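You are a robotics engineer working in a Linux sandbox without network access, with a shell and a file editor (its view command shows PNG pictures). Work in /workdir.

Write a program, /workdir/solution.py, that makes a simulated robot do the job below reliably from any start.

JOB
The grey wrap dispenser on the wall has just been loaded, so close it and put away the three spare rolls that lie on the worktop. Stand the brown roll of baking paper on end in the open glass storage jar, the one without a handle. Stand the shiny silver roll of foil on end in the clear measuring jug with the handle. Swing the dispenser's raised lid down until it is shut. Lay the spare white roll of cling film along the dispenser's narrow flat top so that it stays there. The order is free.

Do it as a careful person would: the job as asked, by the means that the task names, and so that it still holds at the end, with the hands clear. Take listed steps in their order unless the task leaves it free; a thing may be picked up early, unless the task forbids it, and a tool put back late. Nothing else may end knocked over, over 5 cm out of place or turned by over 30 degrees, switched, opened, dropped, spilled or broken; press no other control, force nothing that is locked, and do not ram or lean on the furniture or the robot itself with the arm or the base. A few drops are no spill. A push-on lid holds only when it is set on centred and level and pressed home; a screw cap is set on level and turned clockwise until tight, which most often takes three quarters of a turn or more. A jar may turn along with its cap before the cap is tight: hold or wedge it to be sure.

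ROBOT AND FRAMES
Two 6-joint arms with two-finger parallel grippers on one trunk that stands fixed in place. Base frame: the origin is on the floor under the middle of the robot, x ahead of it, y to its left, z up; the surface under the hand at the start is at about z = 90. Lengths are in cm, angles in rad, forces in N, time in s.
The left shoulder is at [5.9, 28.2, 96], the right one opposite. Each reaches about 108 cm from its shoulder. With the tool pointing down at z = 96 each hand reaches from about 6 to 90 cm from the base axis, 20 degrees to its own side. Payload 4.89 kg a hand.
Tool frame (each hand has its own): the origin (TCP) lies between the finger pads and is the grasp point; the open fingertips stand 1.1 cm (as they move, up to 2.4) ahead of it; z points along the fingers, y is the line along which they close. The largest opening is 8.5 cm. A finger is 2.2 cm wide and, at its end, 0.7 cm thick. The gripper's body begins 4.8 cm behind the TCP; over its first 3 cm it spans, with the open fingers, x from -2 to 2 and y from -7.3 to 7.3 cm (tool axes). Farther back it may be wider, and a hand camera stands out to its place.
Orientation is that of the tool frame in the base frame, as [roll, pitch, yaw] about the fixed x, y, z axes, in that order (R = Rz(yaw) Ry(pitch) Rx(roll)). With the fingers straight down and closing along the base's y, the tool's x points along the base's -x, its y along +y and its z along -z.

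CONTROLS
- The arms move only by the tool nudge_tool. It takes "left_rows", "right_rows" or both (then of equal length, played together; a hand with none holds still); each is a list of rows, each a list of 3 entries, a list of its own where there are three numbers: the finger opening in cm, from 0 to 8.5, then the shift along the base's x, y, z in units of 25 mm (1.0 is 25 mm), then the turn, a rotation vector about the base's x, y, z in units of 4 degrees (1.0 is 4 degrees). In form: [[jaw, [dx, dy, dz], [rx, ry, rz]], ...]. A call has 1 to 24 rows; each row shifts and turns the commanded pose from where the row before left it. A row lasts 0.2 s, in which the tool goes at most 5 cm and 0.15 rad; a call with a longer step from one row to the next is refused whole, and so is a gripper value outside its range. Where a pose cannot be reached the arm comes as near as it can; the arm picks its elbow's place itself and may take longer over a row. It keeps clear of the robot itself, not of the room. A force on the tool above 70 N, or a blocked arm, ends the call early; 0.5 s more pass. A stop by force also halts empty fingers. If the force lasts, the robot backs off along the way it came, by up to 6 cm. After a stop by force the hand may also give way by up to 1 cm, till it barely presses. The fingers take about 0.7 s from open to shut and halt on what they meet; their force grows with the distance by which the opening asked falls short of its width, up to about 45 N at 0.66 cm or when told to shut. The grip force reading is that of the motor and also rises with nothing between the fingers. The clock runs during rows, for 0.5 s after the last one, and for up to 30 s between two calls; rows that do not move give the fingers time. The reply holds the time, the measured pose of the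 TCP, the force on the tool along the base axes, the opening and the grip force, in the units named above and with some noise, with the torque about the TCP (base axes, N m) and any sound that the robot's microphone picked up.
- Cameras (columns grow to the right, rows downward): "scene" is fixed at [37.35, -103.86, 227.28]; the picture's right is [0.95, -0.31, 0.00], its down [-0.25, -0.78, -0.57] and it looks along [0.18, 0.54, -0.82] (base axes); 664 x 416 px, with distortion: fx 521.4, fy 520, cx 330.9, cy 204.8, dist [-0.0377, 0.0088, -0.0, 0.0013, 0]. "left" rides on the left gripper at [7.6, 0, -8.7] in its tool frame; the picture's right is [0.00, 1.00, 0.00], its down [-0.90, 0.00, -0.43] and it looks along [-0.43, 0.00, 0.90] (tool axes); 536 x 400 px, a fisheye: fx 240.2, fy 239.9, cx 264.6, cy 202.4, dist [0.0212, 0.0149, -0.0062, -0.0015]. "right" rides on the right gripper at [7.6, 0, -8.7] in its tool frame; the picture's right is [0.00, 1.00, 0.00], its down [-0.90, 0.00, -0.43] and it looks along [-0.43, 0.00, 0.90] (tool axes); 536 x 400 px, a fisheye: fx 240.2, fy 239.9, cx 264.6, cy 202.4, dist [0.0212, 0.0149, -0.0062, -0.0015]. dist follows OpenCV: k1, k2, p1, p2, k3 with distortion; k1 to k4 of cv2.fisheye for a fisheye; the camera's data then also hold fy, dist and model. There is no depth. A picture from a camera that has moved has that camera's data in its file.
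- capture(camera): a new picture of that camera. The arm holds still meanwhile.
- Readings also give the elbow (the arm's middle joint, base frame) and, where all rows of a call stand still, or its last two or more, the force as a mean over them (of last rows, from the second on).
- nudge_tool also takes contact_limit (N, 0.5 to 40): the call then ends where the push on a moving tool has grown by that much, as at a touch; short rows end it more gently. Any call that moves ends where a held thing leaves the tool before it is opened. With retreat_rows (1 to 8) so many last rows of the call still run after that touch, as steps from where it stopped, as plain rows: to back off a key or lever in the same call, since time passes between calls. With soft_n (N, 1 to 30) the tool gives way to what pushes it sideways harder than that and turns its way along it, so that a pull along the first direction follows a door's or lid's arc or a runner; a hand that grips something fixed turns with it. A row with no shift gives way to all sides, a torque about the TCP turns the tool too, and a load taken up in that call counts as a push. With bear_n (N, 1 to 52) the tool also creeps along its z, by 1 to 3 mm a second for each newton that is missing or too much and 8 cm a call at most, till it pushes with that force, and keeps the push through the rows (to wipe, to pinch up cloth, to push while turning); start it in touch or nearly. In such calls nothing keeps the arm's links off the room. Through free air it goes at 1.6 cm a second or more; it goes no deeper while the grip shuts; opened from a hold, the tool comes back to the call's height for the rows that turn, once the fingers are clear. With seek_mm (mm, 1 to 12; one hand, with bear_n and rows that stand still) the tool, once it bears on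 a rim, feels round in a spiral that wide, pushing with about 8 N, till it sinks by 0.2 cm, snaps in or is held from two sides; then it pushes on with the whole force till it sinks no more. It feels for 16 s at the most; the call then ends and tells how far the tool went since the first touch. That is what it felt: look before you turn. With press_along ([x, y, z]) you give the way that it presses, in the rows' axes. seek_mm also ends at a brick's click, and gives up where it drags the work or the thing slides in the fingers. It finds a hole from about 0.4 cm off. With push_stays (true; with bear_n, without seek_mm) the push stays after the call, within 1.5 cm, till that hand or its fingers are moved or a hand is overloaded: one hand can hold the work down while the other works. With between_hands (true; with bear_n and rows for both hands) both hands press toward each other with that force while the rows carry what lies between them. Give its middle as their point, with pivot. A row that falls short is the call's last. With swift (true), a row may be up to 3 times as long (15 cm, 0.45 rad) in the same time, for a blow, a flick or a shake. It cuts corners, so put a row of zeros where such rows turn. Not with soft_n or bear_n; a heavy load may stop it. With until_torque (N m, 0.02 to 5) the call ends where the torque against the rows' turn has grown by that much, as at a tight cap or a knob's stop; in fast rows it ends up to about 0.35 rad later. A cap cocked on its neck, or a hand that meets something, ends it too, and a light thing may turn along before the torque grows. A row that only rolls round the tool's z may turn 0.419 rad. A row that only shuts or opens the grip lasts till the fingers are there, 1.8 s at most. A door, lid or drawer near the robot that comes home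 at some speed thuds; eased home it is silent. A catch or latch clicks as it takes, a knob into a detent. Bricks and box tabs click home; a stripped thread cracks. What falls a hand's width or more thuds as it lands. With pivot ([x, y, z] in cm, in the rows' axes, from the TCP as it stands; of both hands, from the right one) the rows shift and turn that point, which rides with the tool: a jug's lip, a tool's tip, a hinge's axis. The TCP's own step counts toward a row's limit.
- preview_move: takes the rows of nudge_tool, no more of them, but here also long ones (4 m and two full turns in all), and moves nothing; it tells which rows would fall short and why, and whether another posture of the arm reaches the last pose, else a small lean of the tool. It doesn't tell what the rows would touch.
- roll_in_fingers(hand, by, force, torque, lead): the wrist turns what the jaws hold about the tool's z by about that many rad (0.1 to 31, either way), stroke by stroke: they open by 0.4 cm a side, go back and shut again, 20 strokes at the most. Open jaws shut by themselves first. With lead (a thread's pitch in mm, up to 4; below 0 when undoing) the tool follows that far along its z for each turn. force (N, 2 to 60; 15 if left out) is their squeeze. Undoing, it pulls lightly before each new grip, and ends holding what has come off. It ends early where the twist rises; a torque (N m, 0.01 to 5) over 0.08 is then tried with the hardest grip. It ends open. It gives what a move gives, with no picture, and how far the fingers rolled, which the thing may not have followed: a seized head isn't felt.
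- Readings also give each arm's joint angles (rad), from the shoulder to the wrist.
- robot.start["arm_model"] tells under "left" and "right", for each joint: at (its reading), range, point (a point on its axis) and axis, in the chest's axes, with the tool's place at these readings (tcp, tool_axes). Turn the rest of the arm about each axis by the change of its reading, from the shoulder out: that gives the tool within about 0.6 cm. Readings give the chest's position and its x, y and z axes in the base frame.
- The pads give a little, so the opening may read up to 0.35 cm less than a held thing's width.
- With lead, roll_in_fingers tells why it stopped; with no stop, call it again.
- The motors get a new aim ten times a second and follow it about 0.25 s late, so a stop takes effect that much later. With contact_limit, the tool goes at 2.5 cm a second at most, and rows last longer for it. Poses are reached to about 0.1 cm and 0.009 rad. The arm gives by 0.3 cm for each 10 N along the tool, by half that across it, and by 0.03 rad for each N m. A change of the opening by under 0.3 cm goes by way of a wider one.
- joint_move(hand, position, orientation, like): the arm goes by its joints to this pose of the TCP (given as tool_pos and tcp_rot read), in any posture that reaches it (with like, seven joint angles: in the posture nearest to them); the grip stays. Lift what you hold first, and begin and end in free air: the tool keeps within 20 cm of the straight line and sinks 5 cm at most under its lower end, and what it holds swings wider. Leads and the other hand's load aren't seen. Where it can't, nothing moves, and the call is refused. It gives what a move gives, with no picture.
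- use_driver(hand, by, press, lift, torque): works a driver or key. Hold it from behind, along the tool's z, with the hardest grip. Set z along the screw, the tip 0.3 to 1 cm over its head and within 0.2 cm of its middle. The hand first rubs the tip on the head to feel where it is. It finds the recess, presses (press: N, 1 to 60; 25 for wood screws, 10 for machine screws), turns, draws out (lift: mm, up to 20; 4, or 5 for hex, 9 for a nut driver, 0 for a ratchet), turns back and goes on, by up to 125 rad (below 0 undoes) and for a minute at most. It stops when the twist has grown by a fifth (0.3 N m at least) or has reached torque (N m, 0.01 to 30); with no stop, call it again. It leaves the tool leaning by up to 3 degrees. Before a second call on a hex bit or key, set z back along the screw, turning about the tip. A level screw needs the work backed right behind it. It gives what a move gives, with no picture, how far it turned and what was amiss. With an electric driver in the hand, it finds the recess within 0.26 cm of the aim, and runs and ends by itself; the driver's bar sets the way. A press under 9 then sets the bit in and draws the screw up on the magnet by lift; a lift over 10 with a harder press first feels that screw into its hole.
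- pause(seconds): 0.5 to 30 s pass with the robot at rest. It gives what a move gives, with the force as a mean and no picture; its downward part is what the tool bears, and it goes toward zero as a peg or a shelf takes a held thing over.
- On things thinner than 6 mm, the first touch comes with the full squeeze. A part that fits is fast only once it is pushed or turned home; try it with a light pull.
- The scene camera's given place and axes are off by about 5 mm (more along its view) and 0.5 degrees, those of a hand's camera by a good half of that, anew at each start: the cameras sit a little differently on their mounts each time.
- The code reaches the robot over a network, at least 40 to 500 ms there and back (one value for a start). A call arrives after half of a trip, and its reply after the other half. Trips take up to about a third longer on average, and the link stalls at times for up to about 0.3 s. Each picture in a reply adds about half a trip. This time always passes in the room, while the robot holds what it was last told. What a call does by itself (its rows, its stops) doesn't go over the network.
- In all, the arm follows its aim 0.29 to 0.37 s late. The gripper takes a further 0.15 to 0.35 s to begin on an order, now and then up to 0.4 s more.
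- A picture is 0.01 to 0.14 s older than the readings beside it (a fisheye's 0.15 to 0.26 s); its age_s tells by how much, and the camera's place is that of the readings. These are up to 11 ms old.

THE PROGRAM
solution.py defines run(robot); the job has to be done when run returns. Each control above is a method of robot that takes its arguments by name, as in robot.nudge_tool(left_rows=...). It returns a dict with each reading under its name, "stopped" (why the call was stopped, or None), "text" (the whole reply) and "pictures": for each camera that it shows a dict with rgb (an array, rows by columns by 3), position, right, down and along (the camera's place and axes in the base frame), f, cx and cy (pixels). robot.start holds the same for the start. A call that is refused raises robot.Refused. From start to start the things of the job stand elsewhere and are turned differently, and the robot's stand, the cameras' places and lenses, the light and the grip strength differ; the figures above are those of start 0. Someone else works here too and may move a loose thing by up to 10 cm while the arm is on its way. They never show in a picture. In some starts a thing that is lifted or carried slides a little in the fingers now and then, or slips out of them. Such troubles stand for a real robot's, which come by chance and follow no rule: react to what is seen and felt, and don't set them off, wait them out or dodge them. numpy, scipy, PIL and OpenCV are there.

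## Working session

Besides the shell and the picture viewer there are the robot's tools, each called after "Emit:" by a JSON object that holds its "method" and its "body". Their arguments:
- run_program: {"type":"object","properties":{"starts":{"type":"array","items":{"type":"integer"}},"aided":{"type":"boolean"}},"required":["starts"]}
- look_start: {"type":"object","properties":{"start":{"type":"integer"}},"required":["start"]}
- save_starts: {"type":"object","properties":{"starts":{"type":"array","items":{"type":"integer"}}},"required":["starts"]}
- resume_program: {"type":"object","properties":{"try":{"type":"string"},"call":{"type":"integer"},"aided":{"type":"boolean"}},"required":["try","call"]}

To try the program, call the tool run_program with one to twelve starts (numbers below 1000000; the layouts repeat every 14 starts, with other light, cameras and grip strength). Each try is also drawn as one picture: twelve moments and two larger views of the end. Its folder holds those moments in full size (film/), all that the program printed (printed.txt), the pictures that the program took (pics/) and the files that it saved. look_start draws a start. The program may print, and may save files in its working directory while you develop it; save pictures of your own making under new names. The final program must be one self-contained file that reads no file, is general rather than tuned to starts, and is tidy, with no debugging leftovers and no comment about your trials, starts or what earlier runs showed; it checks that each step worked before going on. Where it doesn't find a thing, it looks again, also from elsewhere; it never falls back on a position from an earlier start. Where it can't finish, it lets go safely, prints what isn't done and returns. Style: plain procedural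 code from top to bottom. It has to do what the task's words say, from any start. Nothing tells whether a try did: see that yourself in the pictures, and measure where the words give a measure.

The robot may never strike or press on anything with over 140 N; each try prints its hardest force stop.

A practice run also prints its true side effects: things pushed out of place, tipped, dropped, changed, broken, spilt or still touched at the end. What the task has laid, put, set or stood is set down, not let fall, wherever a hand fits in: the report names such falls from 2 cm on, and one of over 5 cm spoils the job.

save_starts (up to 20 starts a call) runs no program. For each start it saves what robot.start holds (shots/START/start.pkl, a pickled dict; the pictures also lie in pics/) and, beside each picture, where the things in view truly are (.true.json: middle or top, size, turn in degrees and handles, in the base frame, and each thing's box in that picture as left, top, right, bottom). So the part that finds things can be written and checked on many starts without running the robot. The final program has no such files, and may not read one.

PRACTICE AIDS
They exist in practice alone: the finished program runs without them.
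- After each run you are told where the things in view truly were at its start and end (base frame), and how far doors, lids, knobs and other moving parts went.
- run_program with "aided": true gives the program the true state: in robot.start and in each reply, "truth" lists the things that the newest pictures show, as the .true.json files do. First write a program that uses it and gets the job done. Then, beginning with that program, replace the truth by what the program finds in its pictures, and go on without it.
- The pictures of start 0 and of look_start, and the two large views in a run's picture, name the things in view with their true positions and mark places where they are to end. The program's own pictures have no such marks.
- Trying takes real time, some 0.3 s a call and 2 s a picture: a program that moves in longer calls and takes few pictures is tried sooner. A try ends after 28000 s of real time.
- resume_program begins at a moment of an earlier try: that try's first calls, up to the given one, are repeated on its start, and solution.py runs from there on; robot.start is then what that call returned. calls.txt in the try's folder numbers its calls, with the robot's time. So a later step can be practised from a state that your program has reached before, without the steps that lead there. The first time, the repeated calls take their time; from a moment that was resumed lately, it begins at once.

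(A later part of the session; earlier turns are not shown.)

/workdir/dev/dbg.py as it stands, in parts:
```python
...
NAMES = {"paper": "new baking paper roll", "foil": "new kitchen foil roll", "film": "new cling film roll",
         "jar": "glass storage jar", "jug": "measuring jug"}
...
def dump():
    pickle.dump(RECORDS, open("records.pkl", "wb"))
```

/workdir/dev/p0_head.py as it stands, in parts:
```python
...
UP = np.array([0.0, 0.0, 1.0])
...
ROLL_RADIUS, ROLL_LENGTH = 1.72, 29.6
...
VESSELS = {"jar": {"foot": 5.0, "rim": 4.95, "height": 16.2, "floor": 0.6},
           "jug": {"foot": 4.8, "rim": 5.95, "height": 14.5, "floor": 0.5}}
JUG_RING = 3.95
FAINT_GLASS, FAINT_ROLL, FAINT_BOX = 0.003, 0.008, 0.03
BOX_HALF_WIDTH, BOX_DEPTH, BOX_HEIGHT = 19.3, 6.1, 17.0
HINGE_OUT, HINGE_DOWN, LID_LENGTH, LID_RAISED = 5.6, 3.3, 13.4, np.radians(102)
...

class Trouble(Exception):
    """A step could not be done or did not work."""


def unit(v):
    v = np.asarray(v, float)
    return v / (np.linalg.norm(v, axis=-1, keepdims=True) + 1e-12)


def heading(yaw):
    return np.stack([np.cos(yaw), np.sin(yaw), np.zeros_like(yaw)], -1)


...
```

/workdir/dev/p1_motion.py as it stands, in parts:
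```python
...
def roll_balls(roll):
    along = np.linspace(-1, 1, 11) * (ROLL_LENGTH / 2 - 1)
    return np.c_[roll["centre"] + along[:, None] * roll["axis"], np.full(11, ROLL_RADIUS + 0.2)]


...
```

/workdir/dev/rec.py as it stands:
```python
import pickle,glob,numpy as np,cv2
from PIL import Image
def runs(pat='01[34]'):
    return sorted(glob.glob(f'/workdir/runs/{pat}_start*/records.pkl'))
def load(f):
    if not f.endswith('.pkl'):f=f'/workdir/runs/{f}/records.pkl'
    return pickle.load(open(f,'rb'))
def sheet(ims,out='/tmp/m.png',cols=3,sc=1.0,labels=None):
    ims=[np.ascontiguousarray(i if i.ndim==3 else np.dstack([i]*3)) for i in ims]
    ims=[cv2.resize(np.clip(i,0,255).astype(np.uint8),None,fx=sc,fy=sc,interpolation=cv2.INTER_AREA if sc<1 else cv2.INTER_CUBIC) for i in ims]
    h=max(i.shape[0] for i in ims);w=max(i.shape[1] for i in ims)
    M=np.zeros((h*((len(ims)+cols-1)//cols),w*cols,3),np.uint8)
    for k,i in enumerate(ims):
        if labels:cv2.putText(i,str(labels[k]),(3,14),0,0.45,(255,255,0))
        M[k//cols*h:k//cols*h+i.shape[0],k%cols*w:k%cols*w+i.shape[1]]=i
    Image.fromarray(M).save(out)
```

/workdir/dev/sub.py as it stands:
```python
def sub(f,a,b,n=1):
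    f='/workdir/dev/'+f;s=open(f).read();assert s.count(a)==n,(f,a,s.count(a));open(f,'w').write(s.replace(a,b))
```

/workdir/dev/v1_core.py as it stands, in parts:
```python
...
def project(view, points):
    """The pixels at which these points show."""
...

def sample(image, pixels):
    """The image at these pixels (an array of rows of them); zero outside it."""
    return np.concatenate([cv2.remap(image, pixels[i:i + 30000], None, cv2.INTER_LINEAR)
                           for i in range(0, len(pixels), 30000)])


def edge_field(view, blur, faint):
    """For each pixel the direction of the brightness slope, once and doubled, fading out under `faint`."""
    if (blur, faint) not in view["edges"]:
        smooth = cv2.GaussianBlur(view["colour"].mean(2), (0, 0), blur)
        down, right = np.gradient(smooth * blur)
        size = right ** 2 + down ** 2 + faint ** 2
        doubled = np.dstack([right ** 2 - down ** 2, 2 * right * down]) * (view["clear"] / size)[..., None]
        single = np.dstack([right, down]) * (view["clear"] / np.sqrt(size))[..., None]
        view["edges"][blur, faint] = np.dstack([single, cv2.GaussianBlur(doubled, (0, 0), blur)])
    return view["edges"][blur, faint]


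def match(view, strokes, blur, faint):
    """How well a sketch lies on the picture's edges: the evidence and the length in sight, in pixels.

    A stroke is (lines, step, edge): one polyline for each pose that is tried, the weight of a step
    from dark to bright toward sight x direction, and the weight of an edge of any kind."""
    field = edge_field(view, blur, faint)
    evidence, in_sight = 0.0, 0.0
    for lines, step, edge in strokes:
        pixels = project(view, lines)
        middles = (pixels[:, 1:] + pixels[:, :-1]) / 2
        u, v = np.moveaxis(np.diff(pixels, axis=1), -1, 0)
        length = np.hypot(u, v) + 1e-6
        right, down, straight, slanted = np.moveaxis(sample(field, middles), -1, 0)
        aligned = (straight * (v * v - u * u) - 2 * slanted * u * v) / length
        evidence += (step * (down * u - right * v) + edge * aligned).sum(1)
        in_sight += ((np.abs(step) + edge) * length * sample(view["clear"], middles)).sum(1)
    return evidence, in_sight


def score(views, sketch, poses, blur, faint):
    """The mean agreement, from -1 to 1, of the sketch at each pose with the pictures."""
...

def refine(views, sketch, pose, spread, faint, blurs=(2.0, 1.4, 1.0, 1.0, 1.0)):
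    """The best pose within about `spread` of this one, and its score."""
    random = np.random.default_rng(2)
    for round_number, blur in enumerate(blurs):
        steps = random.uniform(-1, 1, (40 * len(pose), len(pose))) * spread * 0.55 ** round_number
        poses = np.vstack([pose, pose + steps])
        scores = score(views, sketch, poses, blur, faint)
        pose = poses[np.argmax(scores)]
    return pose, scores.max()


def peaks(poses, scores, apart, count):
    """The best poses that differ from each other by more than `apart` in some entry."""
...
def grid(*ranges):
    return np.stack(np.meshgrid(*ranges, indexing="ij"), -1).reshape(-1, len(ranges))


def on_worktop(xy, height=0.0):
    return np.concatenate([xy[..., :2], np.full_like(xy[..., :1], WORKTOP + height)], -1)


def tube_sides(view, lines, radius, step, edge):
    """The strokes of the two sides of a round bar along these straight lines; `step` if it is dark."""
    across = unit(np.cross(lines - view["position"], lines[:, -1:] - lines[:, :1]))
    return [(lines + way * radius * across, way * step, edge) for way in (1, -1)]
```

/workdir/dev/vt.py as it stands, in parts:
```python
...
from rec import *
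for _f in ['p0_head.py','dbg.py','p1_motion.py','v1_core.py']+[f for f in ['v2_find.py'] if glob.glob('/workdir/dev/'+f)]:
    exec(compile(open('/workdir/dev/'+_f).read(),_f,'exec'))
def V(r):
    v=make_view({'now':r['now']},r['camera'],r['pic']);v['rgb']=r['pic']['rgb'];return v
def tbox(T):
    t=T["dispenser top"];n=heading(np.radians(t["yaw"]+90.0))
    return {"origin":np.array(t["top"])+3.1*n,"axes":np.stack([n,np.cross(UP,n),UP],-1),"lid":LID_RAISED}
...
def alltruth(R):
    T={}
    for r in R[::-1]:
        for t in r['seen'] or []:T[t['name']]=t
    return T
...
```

```bash
cd /workdir/dev; python3 - <<'E'
from sub import sub
sub('v1_core.py','(np.abs(step) + edge) * length','(np.abs(step) + np.maximum(edge, 0)) * length')
E
cat >> v2_find.py <<'E'


def handle_sketch(foot):
    """The jug's handle, a flat strap, and the spout opposite; poses are the handle's direction."""
    def sketch(view, poses):
        out, side = heading(poses), heading(poses + np.pi / 2)
        spout = np.array([[5.95], [6.35], [7.2], [6.35], [5.95]]) * heading(poses + np.pi + np.linspace(-0.56, 0.56, 5))
        strokes = [(foot + VESSELS["jug"]["height"] * UP + spout, 0.35, 0.4)]
        for line in (foot + 13.6 * UP + np.linspace(6.2, HANDLE_OUT - 0.8, 4)[:, None] * out,
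                     foot + HANDLE_OUT * out + np.linspace(12.8, 2.8, 7)[:, None] * UP):
            across = unit(np.cross(line - view["position"], line[:, -1:] - line[:, :1]))
            half_width = 0.55 + 0.65 * np.abs((across * side).sum(-1, keepdims=True))
            strokes += tube_sides(view, line, half_width, 0.7, 0.6)
        return strokes
    return sketch


# ---------------------------------------------------------------- finding the rolls

def roll_sketch(placing, detailed=True):
    """Sides and ends of a roll; `placing` turns poses into the roll's centres and axes."""
    def sketch(view, poses):
        centres, axes = (part[:, None] for part in placing(poses))
        half = np.linspace(-1, 1, 17 if detailed else 8)[:, None] * ROLL_LENGTH / 2
        strokes = tube_sides(view, centres + half * axes, ROLL_RADIUS, 0.0, 1.0)
        for way in (1, -1) if detailed else ():
            end = centres + way * ROLL_LENGTH / 2 * axes
            across = unit(np.cross(end - view["position"], axes))
            facing = np.sign(((view["position"] - end) * axes).sum(-1, keepdims=True) * way)
            angles = np.linspace(0.3, np.pi - 0.3, 6)[:, None]
            arc = np.cos(angles) * across + np.sin(angles) * facing * np.cross(axes, across)
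            strokes.append((end + ROLL_RADIUS * arc, 0.0, 3.0))
            strokes += tube_sides(view, end + way * np.linspace(0.7, 4, 4)[:, None] * axes, ROLL_RADIUS, 0.0, -0.7)
        return strokes
    return sketch


def lying(poses):
    """Rolls on the worktop; poses are the shift along and across the roll's direction, and that direction."""
    axes = heading(poses[..., 2])
    return on_worktop(poses[..., :1] * axes + poses[..., 1:2] * np.cross(UP, axes), ROLL_RADIUS), axes


def lying_near(centre, yaw):
    """Rolls on the worktop; poses are the shifts along and across a guess and the turn from it."""
    def placing(poses):
        shifted = centre + poses[..., :1] * heading(yaw) + poses[..., 1:2] * heading(yaw + np.pi / 2)
        return on_worktop(shifted, ROLL_RADIUS), heading(yaw + poses[..., 2])
    return placing


def roll_candidates(views, poses, count):
    """The best fits of a lying roll among these poses (x, y, direction), as dicts, best first."""
    rough = roll_sketch(lambda poses: (on_worktop(poses, ROLL_RADIUS), heading(poses[:, 2])), detailed=False)
    scores = score(views, rough, poses, 2.0, FAINT_ROLL)
    best = np.argsort(-scores)[:4000]
    fits = []
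    for start in peaks(poses[best], scores[best], [7, 7, 0.3], count):
        placing = lying_near(on_worktop(start), start[2])
        sketch = roll_sketch(placing)
        near = grid(np.arange(-9, 9.1, 0.6), np.linspace(-1.2, 1.2, 7), np.linspace(-0.06, 0.06, 5))
        pose = near[np.argmax(score(views, sketch, near, 1.6, FAINT_ROLL))]
        pose, quality = refine(views, sketch, pose, np.array([0.8, 0.5, 0.03]), FAINT_ROLL, (1.2, 1.0, 1.0))
        fits.append(dict(zip(("centre", "axis"), placing(pose)), quality=quality))
    rolls = []
    for fit in sorted(fits, key=lambda fit: -fit["quality"]):
        if all(np.linalg.norm(roll_balls(roll)[:, :3] - fit["centre"], axis=1).min() > 3 for roll in rolls):
            rolls.append(fit)
    return rolls


def roll_poses(job, middle, reach):
    """Poses (x, y, direction) of a roll that cover the worktop within `reach` of a point."""
    along, aside, yaw = grid(np.arange(-reach, reach, 4.0), np.arange(-reach, reach, 0.9), np.arange(36) * np.pi / 36).T
    places = middle + along[:, None] * heading(yaw) + aside[:, None] * heading(yaw + np.pi / 2)
    inward = places @ job["edge"]["inward"] - job["edge"]["distance"]
    return np.c_[places[:, :2], yaw][(inward > 0) & (inward < WORKTOP_DEPTH - 4) & (np.hypot(along, aside) < reach)]


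def roll_profile(view, roll):
    lines = roll["centre"] + np.linspace(-13, 13, 27)[:, None] * roll["axis"]
    across = unit(np.cross(lines - view["position"], roll["axis"]))
    pixels = project(view, lines + np.linspace(-2.6, 2.6, 53)[:, None, None] * ROLL_RADIUS * across).astype(np.float32)
    return sample(view["colour"], pixels), sample(view["clear"], pixels)
E
python3 - <<'E'
from sub import sub
sub('p0_head.py','JUG_RING = 3.95','JUG_RING, HANDLE_OUT = 3.95, 9.6\nWORKTOP_DEPTH = 72.8')
sub('v1_core.py','''def sample(image, pixels):
    """The image at these pixels (an array of rows of them); zero outside it."""
''','''def sample(image, pixels):
    """The image at these pixels (an array of rows of them); zero outside it."""
''')
E
cat >> vt.py <<'E'
def tjob(T):
    b=tbox(T);return {'dispenser':b,'edge':{'inward':b['axes'][:,0],'distance':b['origin']@b['axes'][:,0]-72.8}}
def troll(T,n):
    t=T[NAMES[n]];return {'centre':np.array(t['centre']),'axis':heading(np.radians(t['yaw']*1.))}
E
cat > /tmp/t.py <<'E'
exec(open('/workdir/dev/vt.py').read())
ims=[]
for f in runs():
    R=load(f);T=alltruth(R);job=tjob(T);box=job['dispenser'];views=[V(R[i]) for i in (3,4,5,6)]
    t=time.time();s=f.split('/')[-2]
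    poses=roll_poses(job,box['origin']-40*box['axes'][:,0],75);c=roll_candidates(views,poses,24);P={}
    for r in c[:6]:
        n=[n for n in ('paper','foil','film') if np.linalg.norm(troll(T,n)['centre']-r['centre'])<3]
        if n:
            tr=troll(T,n[0]);d=r['centre']-tr['centre'];P[n[0]]=r
            s+=f" | {r['quality']:.2f} {n[0]} {d@tr['axis']:.1f} {np.cross(tr['axis'],d)[2]:.1f} {np.degrees(np.cross(tr['axis'],r['axis'])[2]):.1f}"
        else:s+=f" | {r['quality']:.2f} {((r['centre']-box['origin'])@box['axes'])[:2].round()}"
    print(s,len(poses),round(time.time()-t,1))
    row=[]
    for n in ('foil','film'):
        for v in views:row.append(np.pad(np.exp(roll_profile(v,P[n])[0]).transpose(1,0,2)-12,((1,1),(1,1),(0,0))))
    ims.append(np.hstack(row))
sheet(ims,cols=1,sc=3)
E
python3 /tmp/t.py
```

```text
013_start1 | 0.72 paper 0.1 0.9 -4.3 | 0.65 foil -0.0 1.4 2.9 | 0.62 film -0.2 -1.4 -0.9 | 0.41 [-11.  -2.] | 0.38 [-4. 28.] | 0.32 [-2. 34.] 99271 4.8
013_start2 | 0.71 paper 0.2 -0.0 3.6 | 0.60 foil 0.3 1.1 3.0 | 0.54 film -0.6 -1.2 -1.4 | 0.44 [-11.  -3.] | 0.33 [-2. 36.] | 0.27 [-73. -11.] 99271 5.3
013_start4 | 0.72 paper 0.3 0.9 2.6 | 0.60 foil -0.0 1.4 -1.4 | 0.58 film -0.4 -1.6 -1.1 | 0.35 [-7.  4.] | 0.33 [-4. 28.] | 0.26 [-74.  -5.] 99271 5.0
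013_start6 | 0.71 paper 0.3 0.4 3.7 | 0.61 film -0.4 -0.3 1.1 | 0.56 foil 0.3 0.5 -7.1 | 0.42 [-11.  -4.] | 0.36 [-5. 28.] | 0.33 [-7. -6.] 99271 4.8
013_start7 | 0.75 paper -0.2 -0.1 -4.6 | 0.60 film 0.2 0.1 -2.2 | 0.60 foil -0.5 0.9 -2.5 | 0.40 [-10.  -3.] | 0.37 [-55.   4.] | 0.24 [-33.  -8.] 99271 5.5
013_start8 | 0.68 paper 0.2 1.0 -5.1 | 0.56 foil 0.1 1.2 3.6 | 0.56 film -0.4 0.0 0.1 | 0.36 [-12.  -3.] | 0.33 [-7.  6.] | 0.31 [-73.   4.] 99271 5.5
014_start10 | 0.73 paper 0.3 0.6 4.4 | 0.56 foil 0.3 -0.2 4.8 | 0.53 film 0.3 -0.3 -0.7 | 0.38 [-12.   0.] | 0.36 [-4. 27.] | 0.34 [ -2. -27.] 99279 5.2
014_start12 | 0.72 paper -0.0 0.3 2.9 | 0.58 foil 0.0 -0.0 2.6 | 0.52 film 0.5 0.2 0.3 | 0.38 [-11.   0.] | 0.34 [-5. 27.] | 0.33 [-2. 27.] 99271 5.6
014_start13 | 0.75 paper -0.2 0.2 -4.7 | 0.60 foil -0.1 0.2 -4.7 | 0.52 film 0.9 -0.6 0.6 | 0.40 [-10.   4.] | 0.33 [-1. 27.] | 0.31 [-6. -6.] 99271 4.7
014_start14 | 0.71 paper -0.0 0.1 4.1 | 0.56 foil -0.1 0.9 0.9 | 0.52 film 0.1 -1.2 0.7 | 0.38 [-57.   2.] | 0.33 [-11.  -2.] | 0.27 [-73.  -1.] 99271 4.8
014_start8 | 0.70 paper 0.1 -0.3 3.6 | 0.54 foil 0.2 1.1 3.2 | 0.52 film -0.6 -0.6 3.8 | 0.47 paper 0.2 2.8 -1.8 | 0.39 [-11.  -4.] | 0.31 [-5. -5.] 99271 4.8
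014_start9 | 0.71 paper 0.6 1.4 -4.4 | 0.59 foil 0.3 1.5 -1.1 | 0.58 film 0.1 -2.0 -0.3 | 0.42 [-11.  -3.] | 0.34 [-7. -7.] | 0.34 [-2. 26.] 99271 4.6
```

View /tmp/m.png

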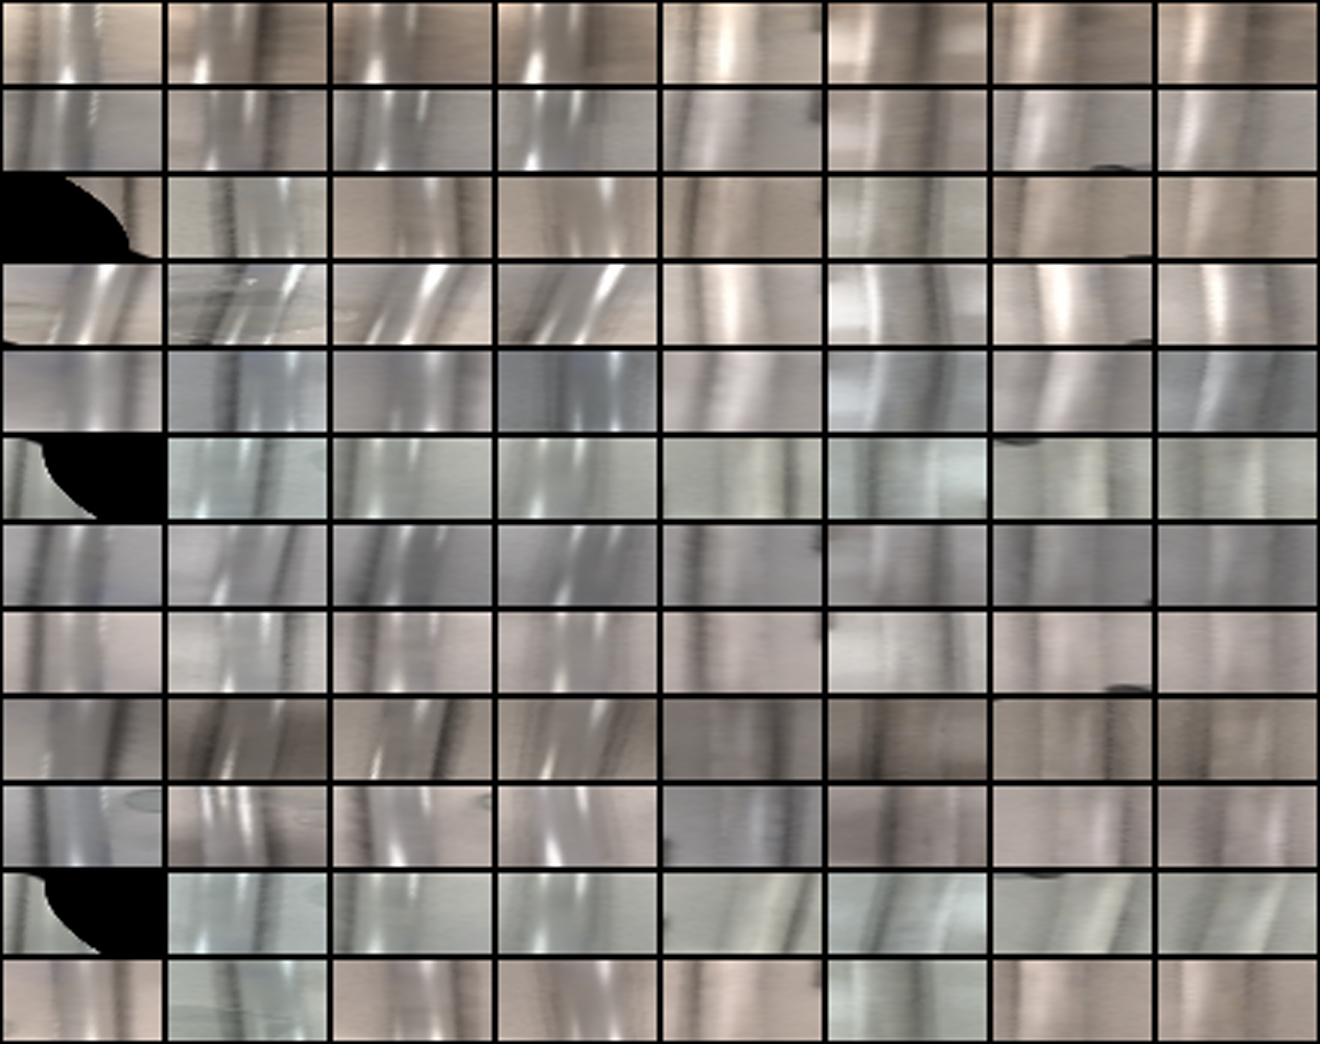

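```bash
cd /workdir/dev; cat > /tmp/t.py <<'E'
exec(open('/workdir/dev/vt.py').read())
ims=[]
def strip(view,roll):
    lines = roll["centre"] + np.linspace(-18, 18, 37*4)[:, None] * roll["axis"]
    across = unit(np.cross(lines - view["position"], roll["axis"]))
    pixels = project(view, lines + np.linspace(-2.5, 2.5, 75)[:, None, None] * ROLL_RADIUS * across).astype(np.float32)
    c=sample(view['colour'],pixels);c=128+(c-np.median(c,axis=(0,1)))*260;c=c.transpose(1,0,2).copy()
    c[:5,[22,52]]=c[-5:,[22,52]]=[255,0,0];return np.pad(c,((1,1),(1,1),(0,0)))
for f in runs():
    R=load(f);T=alltruth(R);pk=[r for r in R if r['by'].startswith('pick') and not r['held']]
    row=[strip(V(r),troll(T,n)) for r,n in zip(pk,('film','foil','paper'))]
    row+=[strip(V(R[5]),troll(T,n)) for n in ('film','foil')]
    ims.append(np.hstack(row))
sheet(ims,cols=3,sc=1.4)
E
python3 /tmp/t.py
```

```text
(no output)
```

View /tmp/m.png

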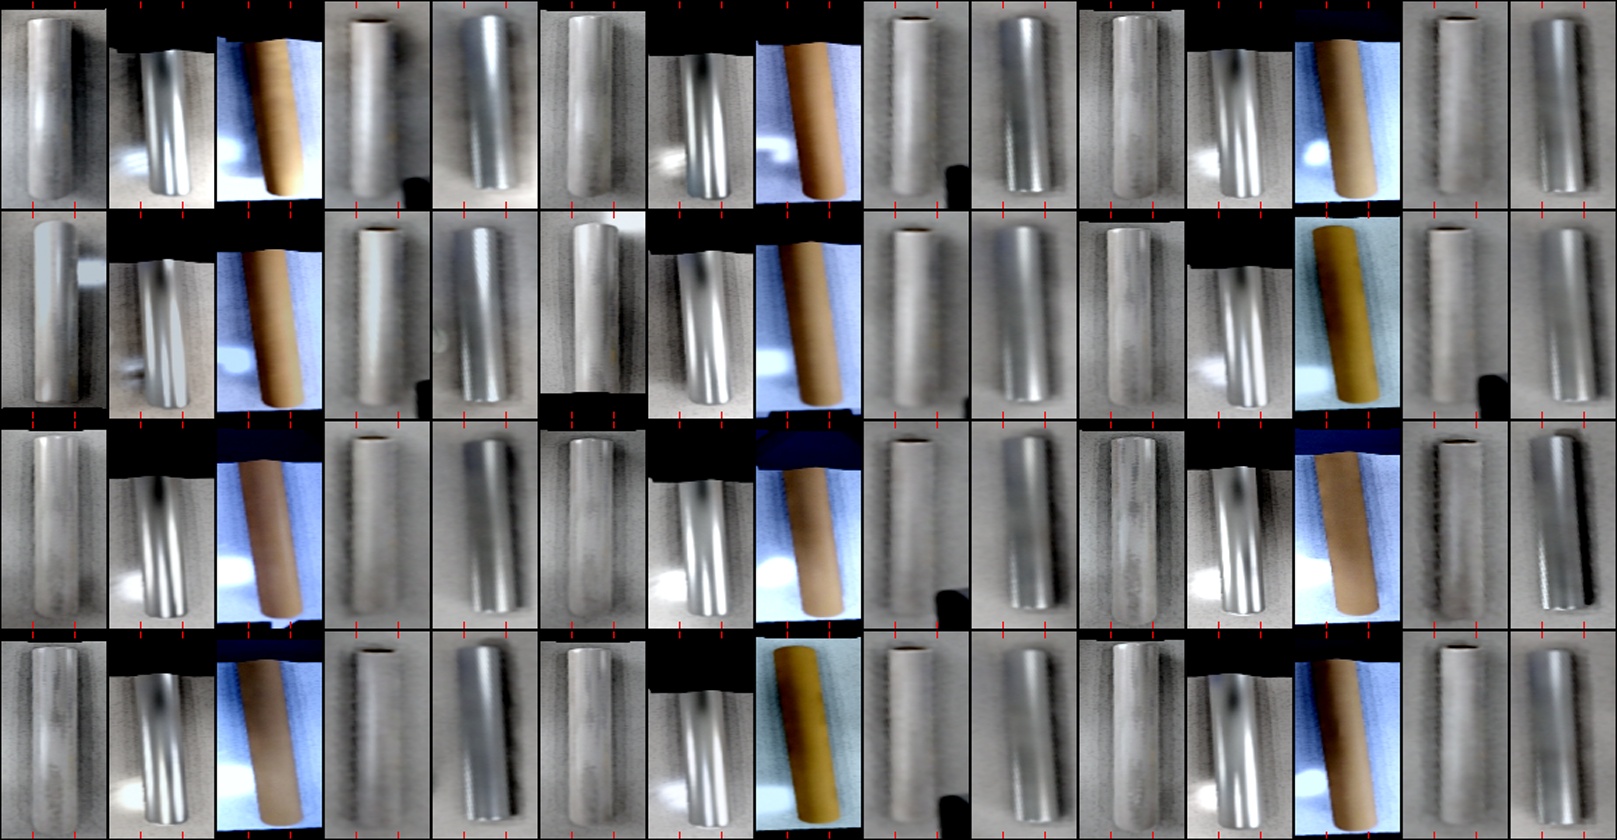

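```bash
cd /workdir/dev; python3 - <<'E'
from sub import sub
sub('vt.py',"'axis':heading(np.radians(t['yaw']*1.))}","'axis':tbox(T)['axes'][:,0]}")
E
cat > /tmp/t.py <<'E'
exec(open('/workdir/dev/vt.py').read())
D=[]
for f in runs():
    R=load(f);T=alltruth(R);pk=[r for r in R if r['by'].startswith('pick') and not r['held']];sv=[V(R[i]) for i in (3,4,5,6)]
    for r,n in zip(pk,('film','foil','paper')):D.append((n,troll(T,n),[V(r)],sv))
def mk(placing,step=0,edge=1,pen=0,dist=0.5,rad=1.72):
    def sk(view,poses):
        centres, axes = (part[:, None] for part in placing(poses))
        L=centres+np.linspace(-1,1,17)[:,None]*14.8*axes
        return tube_sides(view,L,rad,step,edge)+tube_sides(view,L,rad+dist,0,-pen)
    return sk
G=grid([0.],np.arange(-2,2.01,0.1),np.radians(np.arange(-5,5.1,0.7)))
def ev(name,faint=0.02,blur=1.0,**k):
    out=''
    for which in (2,3):
        E=[]
        for d in D:
            if d[0]!=name:continue
            r=d[1];s=score(d[which],mk(lying_near(r['centre'],np.arctan2(r['axis'][1],r['axis'][0])),**k),G,blur,faint)
            b=G[np.argmax(s)];far=np.abs(G[:,1]-b[1])>0.8;E.append((abs(b[1]),abs(np.degrees(b[2])),s.max(),s[far].max()/s.max()))
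        E=np.array(E);out+=f'  lat {E[:,0].mean():.2f}/{E[:,0].max():.1f} yaw {E[:,1].mean():.1f}/{E[:,1].max():.1f} q {E[:,2].min():.2f} ratio {E[:,3].mean():.2f}/{E[:,3].max():.2f} ||'
    print(f'{name} {faint} {k}'.ljust(58),out)
for name in ('film','foil','paper'):
    for faint in (0.015,0.04):
        for k in ({},dict(pen=0.7),dict(step=-1,edge=0.5),dict(step=1,edge=0.5),dict(step=-1,edge=0.5,pen=0.5)):ev(name,faint,**k)
    for d in D:
        for v in d[2]+d[3]:v['edges']={}
E
python3 /tmp/t.py
```

```text
film 0.015 {}                                                lat 0.22/0.4 yaw 0.1/0.6 q 0.54 ratio 0.69/0.79 ||  lat 0.64/1.6 yaw 0.5/0.8 q 0.45 ratio 0.94/0.98 ||
film 0.015 {'pen': 0.7}                                      lat 0.27/1.0 yaw 0.1/0.6 q 0.31 ratio 0.74/0.98 ||  lat 0.74/1.9 yaw 0.7/2.7 q 0.18 ratio 0.88/0.98 ||
film 0.015 {'step': -1, 'edge': 0.5}                         lat 0.23/0.4 yaw 0.1/0.6 q 0.69 ratio 0.39/0.55 ||  lat 0.24/0.5 yaw 0.2/0.8 q 0.46 ratio 0.62/0.72 ||
film 0.015 {'step': 1, 'edge': 0.5}                          lat 1.33/1.7 yaw 0.4/0.8 q 0.50 ratio 0.58/0.96 ||  lat 1.52/2.0 yaw 0.5/2.0 q 0.33 ratio 0.57/0.95 ||
film 0.015 {'step': -1, 'edge': 0.5, 'pen': 0.5}             lat 0.22/0.4 yaw 0.1/0.6 q 0.58 ratio 0.38/0.51 ||  lat 0.28/0.6 yaw 0.3/0.8 q 0.31 ratio 0.46/0.60 ||
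film 0.04 {}                                                 lat 0.22/0.3 yaw 0.1/0.6 q 0.33 ratio 0.44/0.54 ||  lat 0.38/1.4 yaw 0.6/1.5 q 0.26 ratio 0.88/0.94 ||
film 0.04 {'pen': 0.7}                                       lat 0.22/0.3 yaw 0.1/0.1 q 0.24 ratio 0.40/0.53 ||  lat 0.33/0.6 yaw 0.5/0.8 q 0.13 ratio 0.74/0.97 ||
film 0.04 {'step': -1, 'edge': 0.5}                          lat 0.22/0.4 yaw 0.1/0.6 q 0.48 ratio 0.29/0.37 ||  lat 0.26/0.5 yaw 0.2/0.8 q 0.31 ratio 0.59/0.79 ||
film 0.04 {'step': 1, 'edge': 0.5}                           lat 1.31/1.7 yaw 0.4/1.3 q 0.24 ratio 0.56/0.99 ||  lat 1.49/2.0 yaw 0.5/1.3 q 0.21 ratio 0.53/0.84 ||
film 0.04 {'step': -1, 'edge': 0.5, 'pen': 0.5}              lat 0.22/0.4 yaw 0.1/0.6 q 0.43 ratio 0.27/0.36 ||  lat 0.27/0.5 yaw 0.2/0.8 q 0.23 ratio 0.47/0.71 ||
foil 0.015 {}                                                lat 0.27/0.8 yaw 0.8/4.8 q 0.48 ratio 0.81/0.95 ||  lat 0.64/1.5 yaw 1.6/4.3 q 0.51 ratio 0.92/0.97 ||
foil 0.015 {'pen': 0.7}                                      lat 0.20/0.5 yaw 0.5/0.8 q 0.37 ratio 0.67/0.83 ||  lat 0.98/1.8 yaw 0.8/1.5 q 0.21 ratio 0.88/0.94 ||
foil 0.015 {'step': -1, 'edge': 0.5}                         lat 0.23/0.4 yaw 0.8/1.3 q 0.47 ratio 0.50/0.75 ||  lat 0.22/0.6 yaw 0.5/1.3 q 0.22 ratio 0.53/0.92 ||
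foil 0.015 {'step': 1, 'edge': 0.5}                          lat 0.83/1.5 yaw 0.1/0.1 q 0.51 ratio 0.87/0.97 ||  lat 1.33/2.0 yaw 0.9/2.0 q 0.44 ratio 0.78/0.98 ||
foil 0.015 {'step': -1, 'edge': 0.5, 'pen': 0.5}             lat 0.21/0.4 yaw 0.7/2.0 q 0.37 ratio 0.44/0.71 ||  lat 0.25/1.2 yaw 0.6/1.3 q 0.06 ratio 0.34/0.91 ||
foil 0.04 {}                                                 lat 0.28/0.9 yaw 0.9/4.8 q 0.31 ratio 0.75/0.95 ||  lat 0.53/1.4 yaw 1.3/3.6 q 0.32 ratio 0.88/0.97 ||
foil 0.04 {'pen': 0.7}                                       lat 0.23/0.5 yaw 0.7/1.5 q 0.29 ratio 0.63/0.88 ||  lat 0.62/1.7 yaw 0.5/1.3 q 0.13 ratio 0.90/0.98 ||
foil 0.04 {'step': -1, 'edge': 0.5}                          lat 0.18/0.4 yaw 1.1/1.3 q 0.35 ratio 0.51/0.91 ||  lat 0.29/1.5 yaw 0.3/0.8 q 0.13 ratio 0.52/1.00 ||
foil 0.04 {'step': 1, 'edge': 0.5}                           lat 0.98/1.5 yaw 0.3/0.8 q 0.37 ratio 0.81/0.90 ||  lat 1.31/1.9 yaw 0.9/2.2 q 0.29 ratio 0.74/0.93 ||
foil 0.04 {'step': -1, 'edge': 0.5, 'pen': 0.5}              lat 0.19/0.5 yaw 0.9/1.3 q 0.30 ratio 0.44/0.81 ||  lat 0.28/1.5 yaw 0.4/1.3 q 0.08 ratio 0.34/0.63 ||
paper 0.015 {}                                               lat 0.33/1.1 yaw 0.3/1.5 q 0.45 ratio 0.80/0.95 ||  lat 0.58/1.6 yaw 1.0/2.7 q 0.57 ratio 0.95/1.00 ||
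paper 0.015 {'pen': 0.7}                                     lat 1.08/1.7 yaw 0.6/1.5 q 0.23 ratio 0.81/1.00 ||  lat 1.46/2.0 yaw 0.8/3.6 q 0.21 ratio 0.91/0.99 ||
paper 0.015 {'step': -1, 'edge': 0.5}                        lat 1.68/2.0 yaw 1.2/4.8 q 0.06 ratio 0.70/1.00 ||  lat 1.92/2.0 yaw 0.8/2.2 q -0.02 ratio 0.77/1.82 ||
paper 0.015 {'step': 1, 'edge': 0.5}                         lat 0.36/1.8 yaw 0.4/1.5 q 0.58 ratio 0.81/0.96 ||  lat 1.01/2.0 yaw 0.7/2.7 q 0.60 ratio 0.90/0.99 ||
paper 0.015 {'step': -1, 'edge': 0.5, 'pen': 0.5}            lat 1.63/2.0 yaw 1.1/4.8 q 0.04 ratio 0.46/0.88 ||  lat 1.98/2.0 yaw 0.6/2.7 q -0.06 ratio 0.35/1.93 ||
paper 0.04 {}                                                lat 0.27/0.9 yaw 0.5/1.5 q 0.27 ratio 0.62/0.94 ||  lat 0.35/1.0 yaw 0.9/2.7 q 0.37 ratio 0.86/0.91 ||
paper 0.04 {'pen': 0.7}                                      lat 0.31/1.4 yaw 0.7/1.5 q 0.17 ratio 0.67/0.94 ||  lat 1.11/1.8 yaw 0.5/1.3 q 0.13 ratio 0.89/1.00 ||
paper 0.04 {'step': -1, 'edge': 0.5}                         lat 1.65/2.0 yaw 1.4/4.8 q 0.02 ratio 0.48/0.87 ||  lat 1.93/2.0 yaw 0.7/2.2 q -0.00 ratio 1.33/9.55 ||
paper 0.04 {'step': 1, 'edge': 0.5}                          lat 0.25/0.9 yaw 0.4/1.5 q 0.39 ratio 0.68/0.92 ||  lat 0.53/1.3 yaw 1.1/2.7 q 0.45 ratio 0.86/0.96 ||
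paper 0.04 {'step': -1, 'edge': 0.5, 'pen': 0.5}             lat 1.57/2.0 yaw 1.3/4.8 q 0.02 ratio 0.21/0.90 ||  lat 1.93/2.0 yaw 0.6/3.4 q -0.03 ratio 0.27/3.23 ||
```

```bash
cd /workdir/dev; python3 - <<'E'
import re
from sub import sub
sub('p0_head.py','FAINT_GLASS, FAINT_ROLL, FAINT_BOX = 0.003, 0.008, 0.03\n','')
sub('p0_head.py','\n\nclass Trouble','''
# What edges are looked for in: a mix of the log colour channels, and the slope that counts as faint.
GREY, BROWNNESS = (1 / 3, 1 / 3, 1 / 3), (1, 0, -1)
GLASS_TONE, PALE_TONE, BROWN_TONE, DARK_TONE = (GREY, 0.003), (GREY, 0.015), (BROWNNESS, 0.05), (GREY, 0.03)


class Trouble''')
s=open('v1_core.py').read()
s=s.replace('blur, faint','blur, tone').replace('spread, faint','spread, tone').replace('smooth = cv2.GaussianBlur(view["colour"].mean(2), (0, 0), blur)','mix, faint = tone\n        smooth = cv2.GaussianBlur(view["colour"] @ np.float32(mix), (0, 0), blur)').replace(', fading out under `faint`','; faint slopes fade out')
open('v1_core.py','w').write(s)
s=open('v2_find.py').read()
s=s.replace('FAINT_GLASS','GLASS_TONE').replace('FAINT_ROLL','tone').replace('def roll_candidates(views, poses, count)','def roll_candidates(views, poses, tone, count)').replace('half * axes, ROLL_RADIUS, 0.0, 1.0)','half * axes, ROLL_RADIUS, -0.65, 0.35)').replace('arc, 0.0, 3.0','arc, 0.0, 2.0').replace('ROLL_RADIUS, 0.0, -0.7','ROLL_RADIUS, 0.0, -0.5')
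a=s.index('def lying(poses)');b=s.index('def lying_near');s=s[:a]+s[b:]
open('v2_find.py','w').write(s)
E
cat > /tmp/t.py <<'E'
exec(open('/workdir/dev/vt.py').read())
F=[]
def feats(v,r):
    c,m=roll_profile(v,r);ok=m[10:43].min(0)>0.9
    if ok.sum()<12:return None
    c=c[:,ok];g=c.mean(2);out=np.median(c[[0,1,2,50,51,52]].reshape(-1,3),0);ins=c[19:34];rel=np.median(ins,axis=(0,1))-out
    return [rel.mean(),rel[2]-rel[0],np.median(g[19:34].std(0)),np.median(np.abs(np.diff(g[19:34:2],2,axis=0)).mean(0)),np.percentile(g[19:34],20)-out.mean(),np.median(g[19:34].std(1)),np.mean(np.abs(np.diff(g[19:34:2],2,axis=0)))]
for f in runs():
    R=load(f);T=alltruth(R);job=tjob(T);box=job['dispenser'];views=[V(R[i]) for i in (3,4,5,6)]
    t=time.time();s=f.split('/')[-2]
    poses=roll_poses(job,box['origin']-40*box['axes'][:,0],75);P={}
    def show(c,k):
        s=''
        for r in c[:k]:
            n=[n for n in ('paper','foil','film') if np.linalg.norm(troll(T,n)['centre']-r['centre'])<4]
            if n:
                tr=troll(T,n[0]);d=r['centre']-tr['centre'];P[n[0]]=r
                s+=f" | {r['quality']:.2f} {n[0]} {d@tr['axis']:.1f} {np.cross(tr['axis'],d)[2]:.1f} {abs(np.degrees(np.cross(tr['axis'],r['axis'])[2])):.0f}"
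            else:s+=f" | {r['quality']:.2f} {((r['centre']-box['origin'])@box['axes'])[:2].round()}"
        return s
    print(s,show(roll_candidates(views,poses,BROWN_TONE,6),2),'  ###',show(roll_candidates(views,poses,PALE_TONE,20),4),round(time.time()-t,1))
    for n in ('foil','film'):
        for v in views:
            x=feats(v,P[n]) if n in P else None
            if x:F.append((f,n,0,x))
    pk=[r for r in R if r['by'].startswith('pick') and not r['held']];s='      close:'
    for r,n in zip(pk,('film','foil','paper')):
        v=V(r);s+='  #'+show(roll_candidates([v],roll_poses(job,troll(T,n)['centre'],14),BROWN_TONE if n=='paper' else PALE_TONE,6),2)
        if n!='paper':F.append((f,n,1,feats(v,P[n])))
    print(s)
pickle.dump(F,open('/tmp/F.pkl','wb'))
np.set_printoptions(precision=3,suppress=True,linewidth=200)
for close in (0,1):
  for n in ('foil','film'):
    X=np.array([x for f,m,c,x in F if m==n and c==close]);print(close,n,len(X));print(np.percentile(X,[0,10,50,90,100],axis=0))
E
python3 /tmp/t.py
```

```text
013_start1  | 0.67 paper 0.0 0.1 0   ###  | 0.57 film -0.2 0.1 0 | 0.37 foil 0.1 -0.2 1 | 0.36 [-6. -4.] | 0.31 [ -6. -22.] 6.2
      close:  # | 0.70 film 0.2 0.3 0 | 0.26 [-51.  -3.]  # | 0.57 foil 0.1 0.2 1 | 0.27 [-42. -20.]  # | 0.70 paper 0.3 0.4 0
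013_start2  | 0.70 paper -0.3 0.2 0   ###  | 0.53 film -0.6 0.4 0 | 0.39 [-7.  7.] | 0.29 [ -7. -27.] | 0.29 [-70.  25.] 5.6Traceback (most recent call last):
  File "/tmp/t.py", line 29, in <module>
    if n!='paper':F.append((f,n,1,feats(v,P[n])))
                                          ~^^^
KeyError: 'foil'
```

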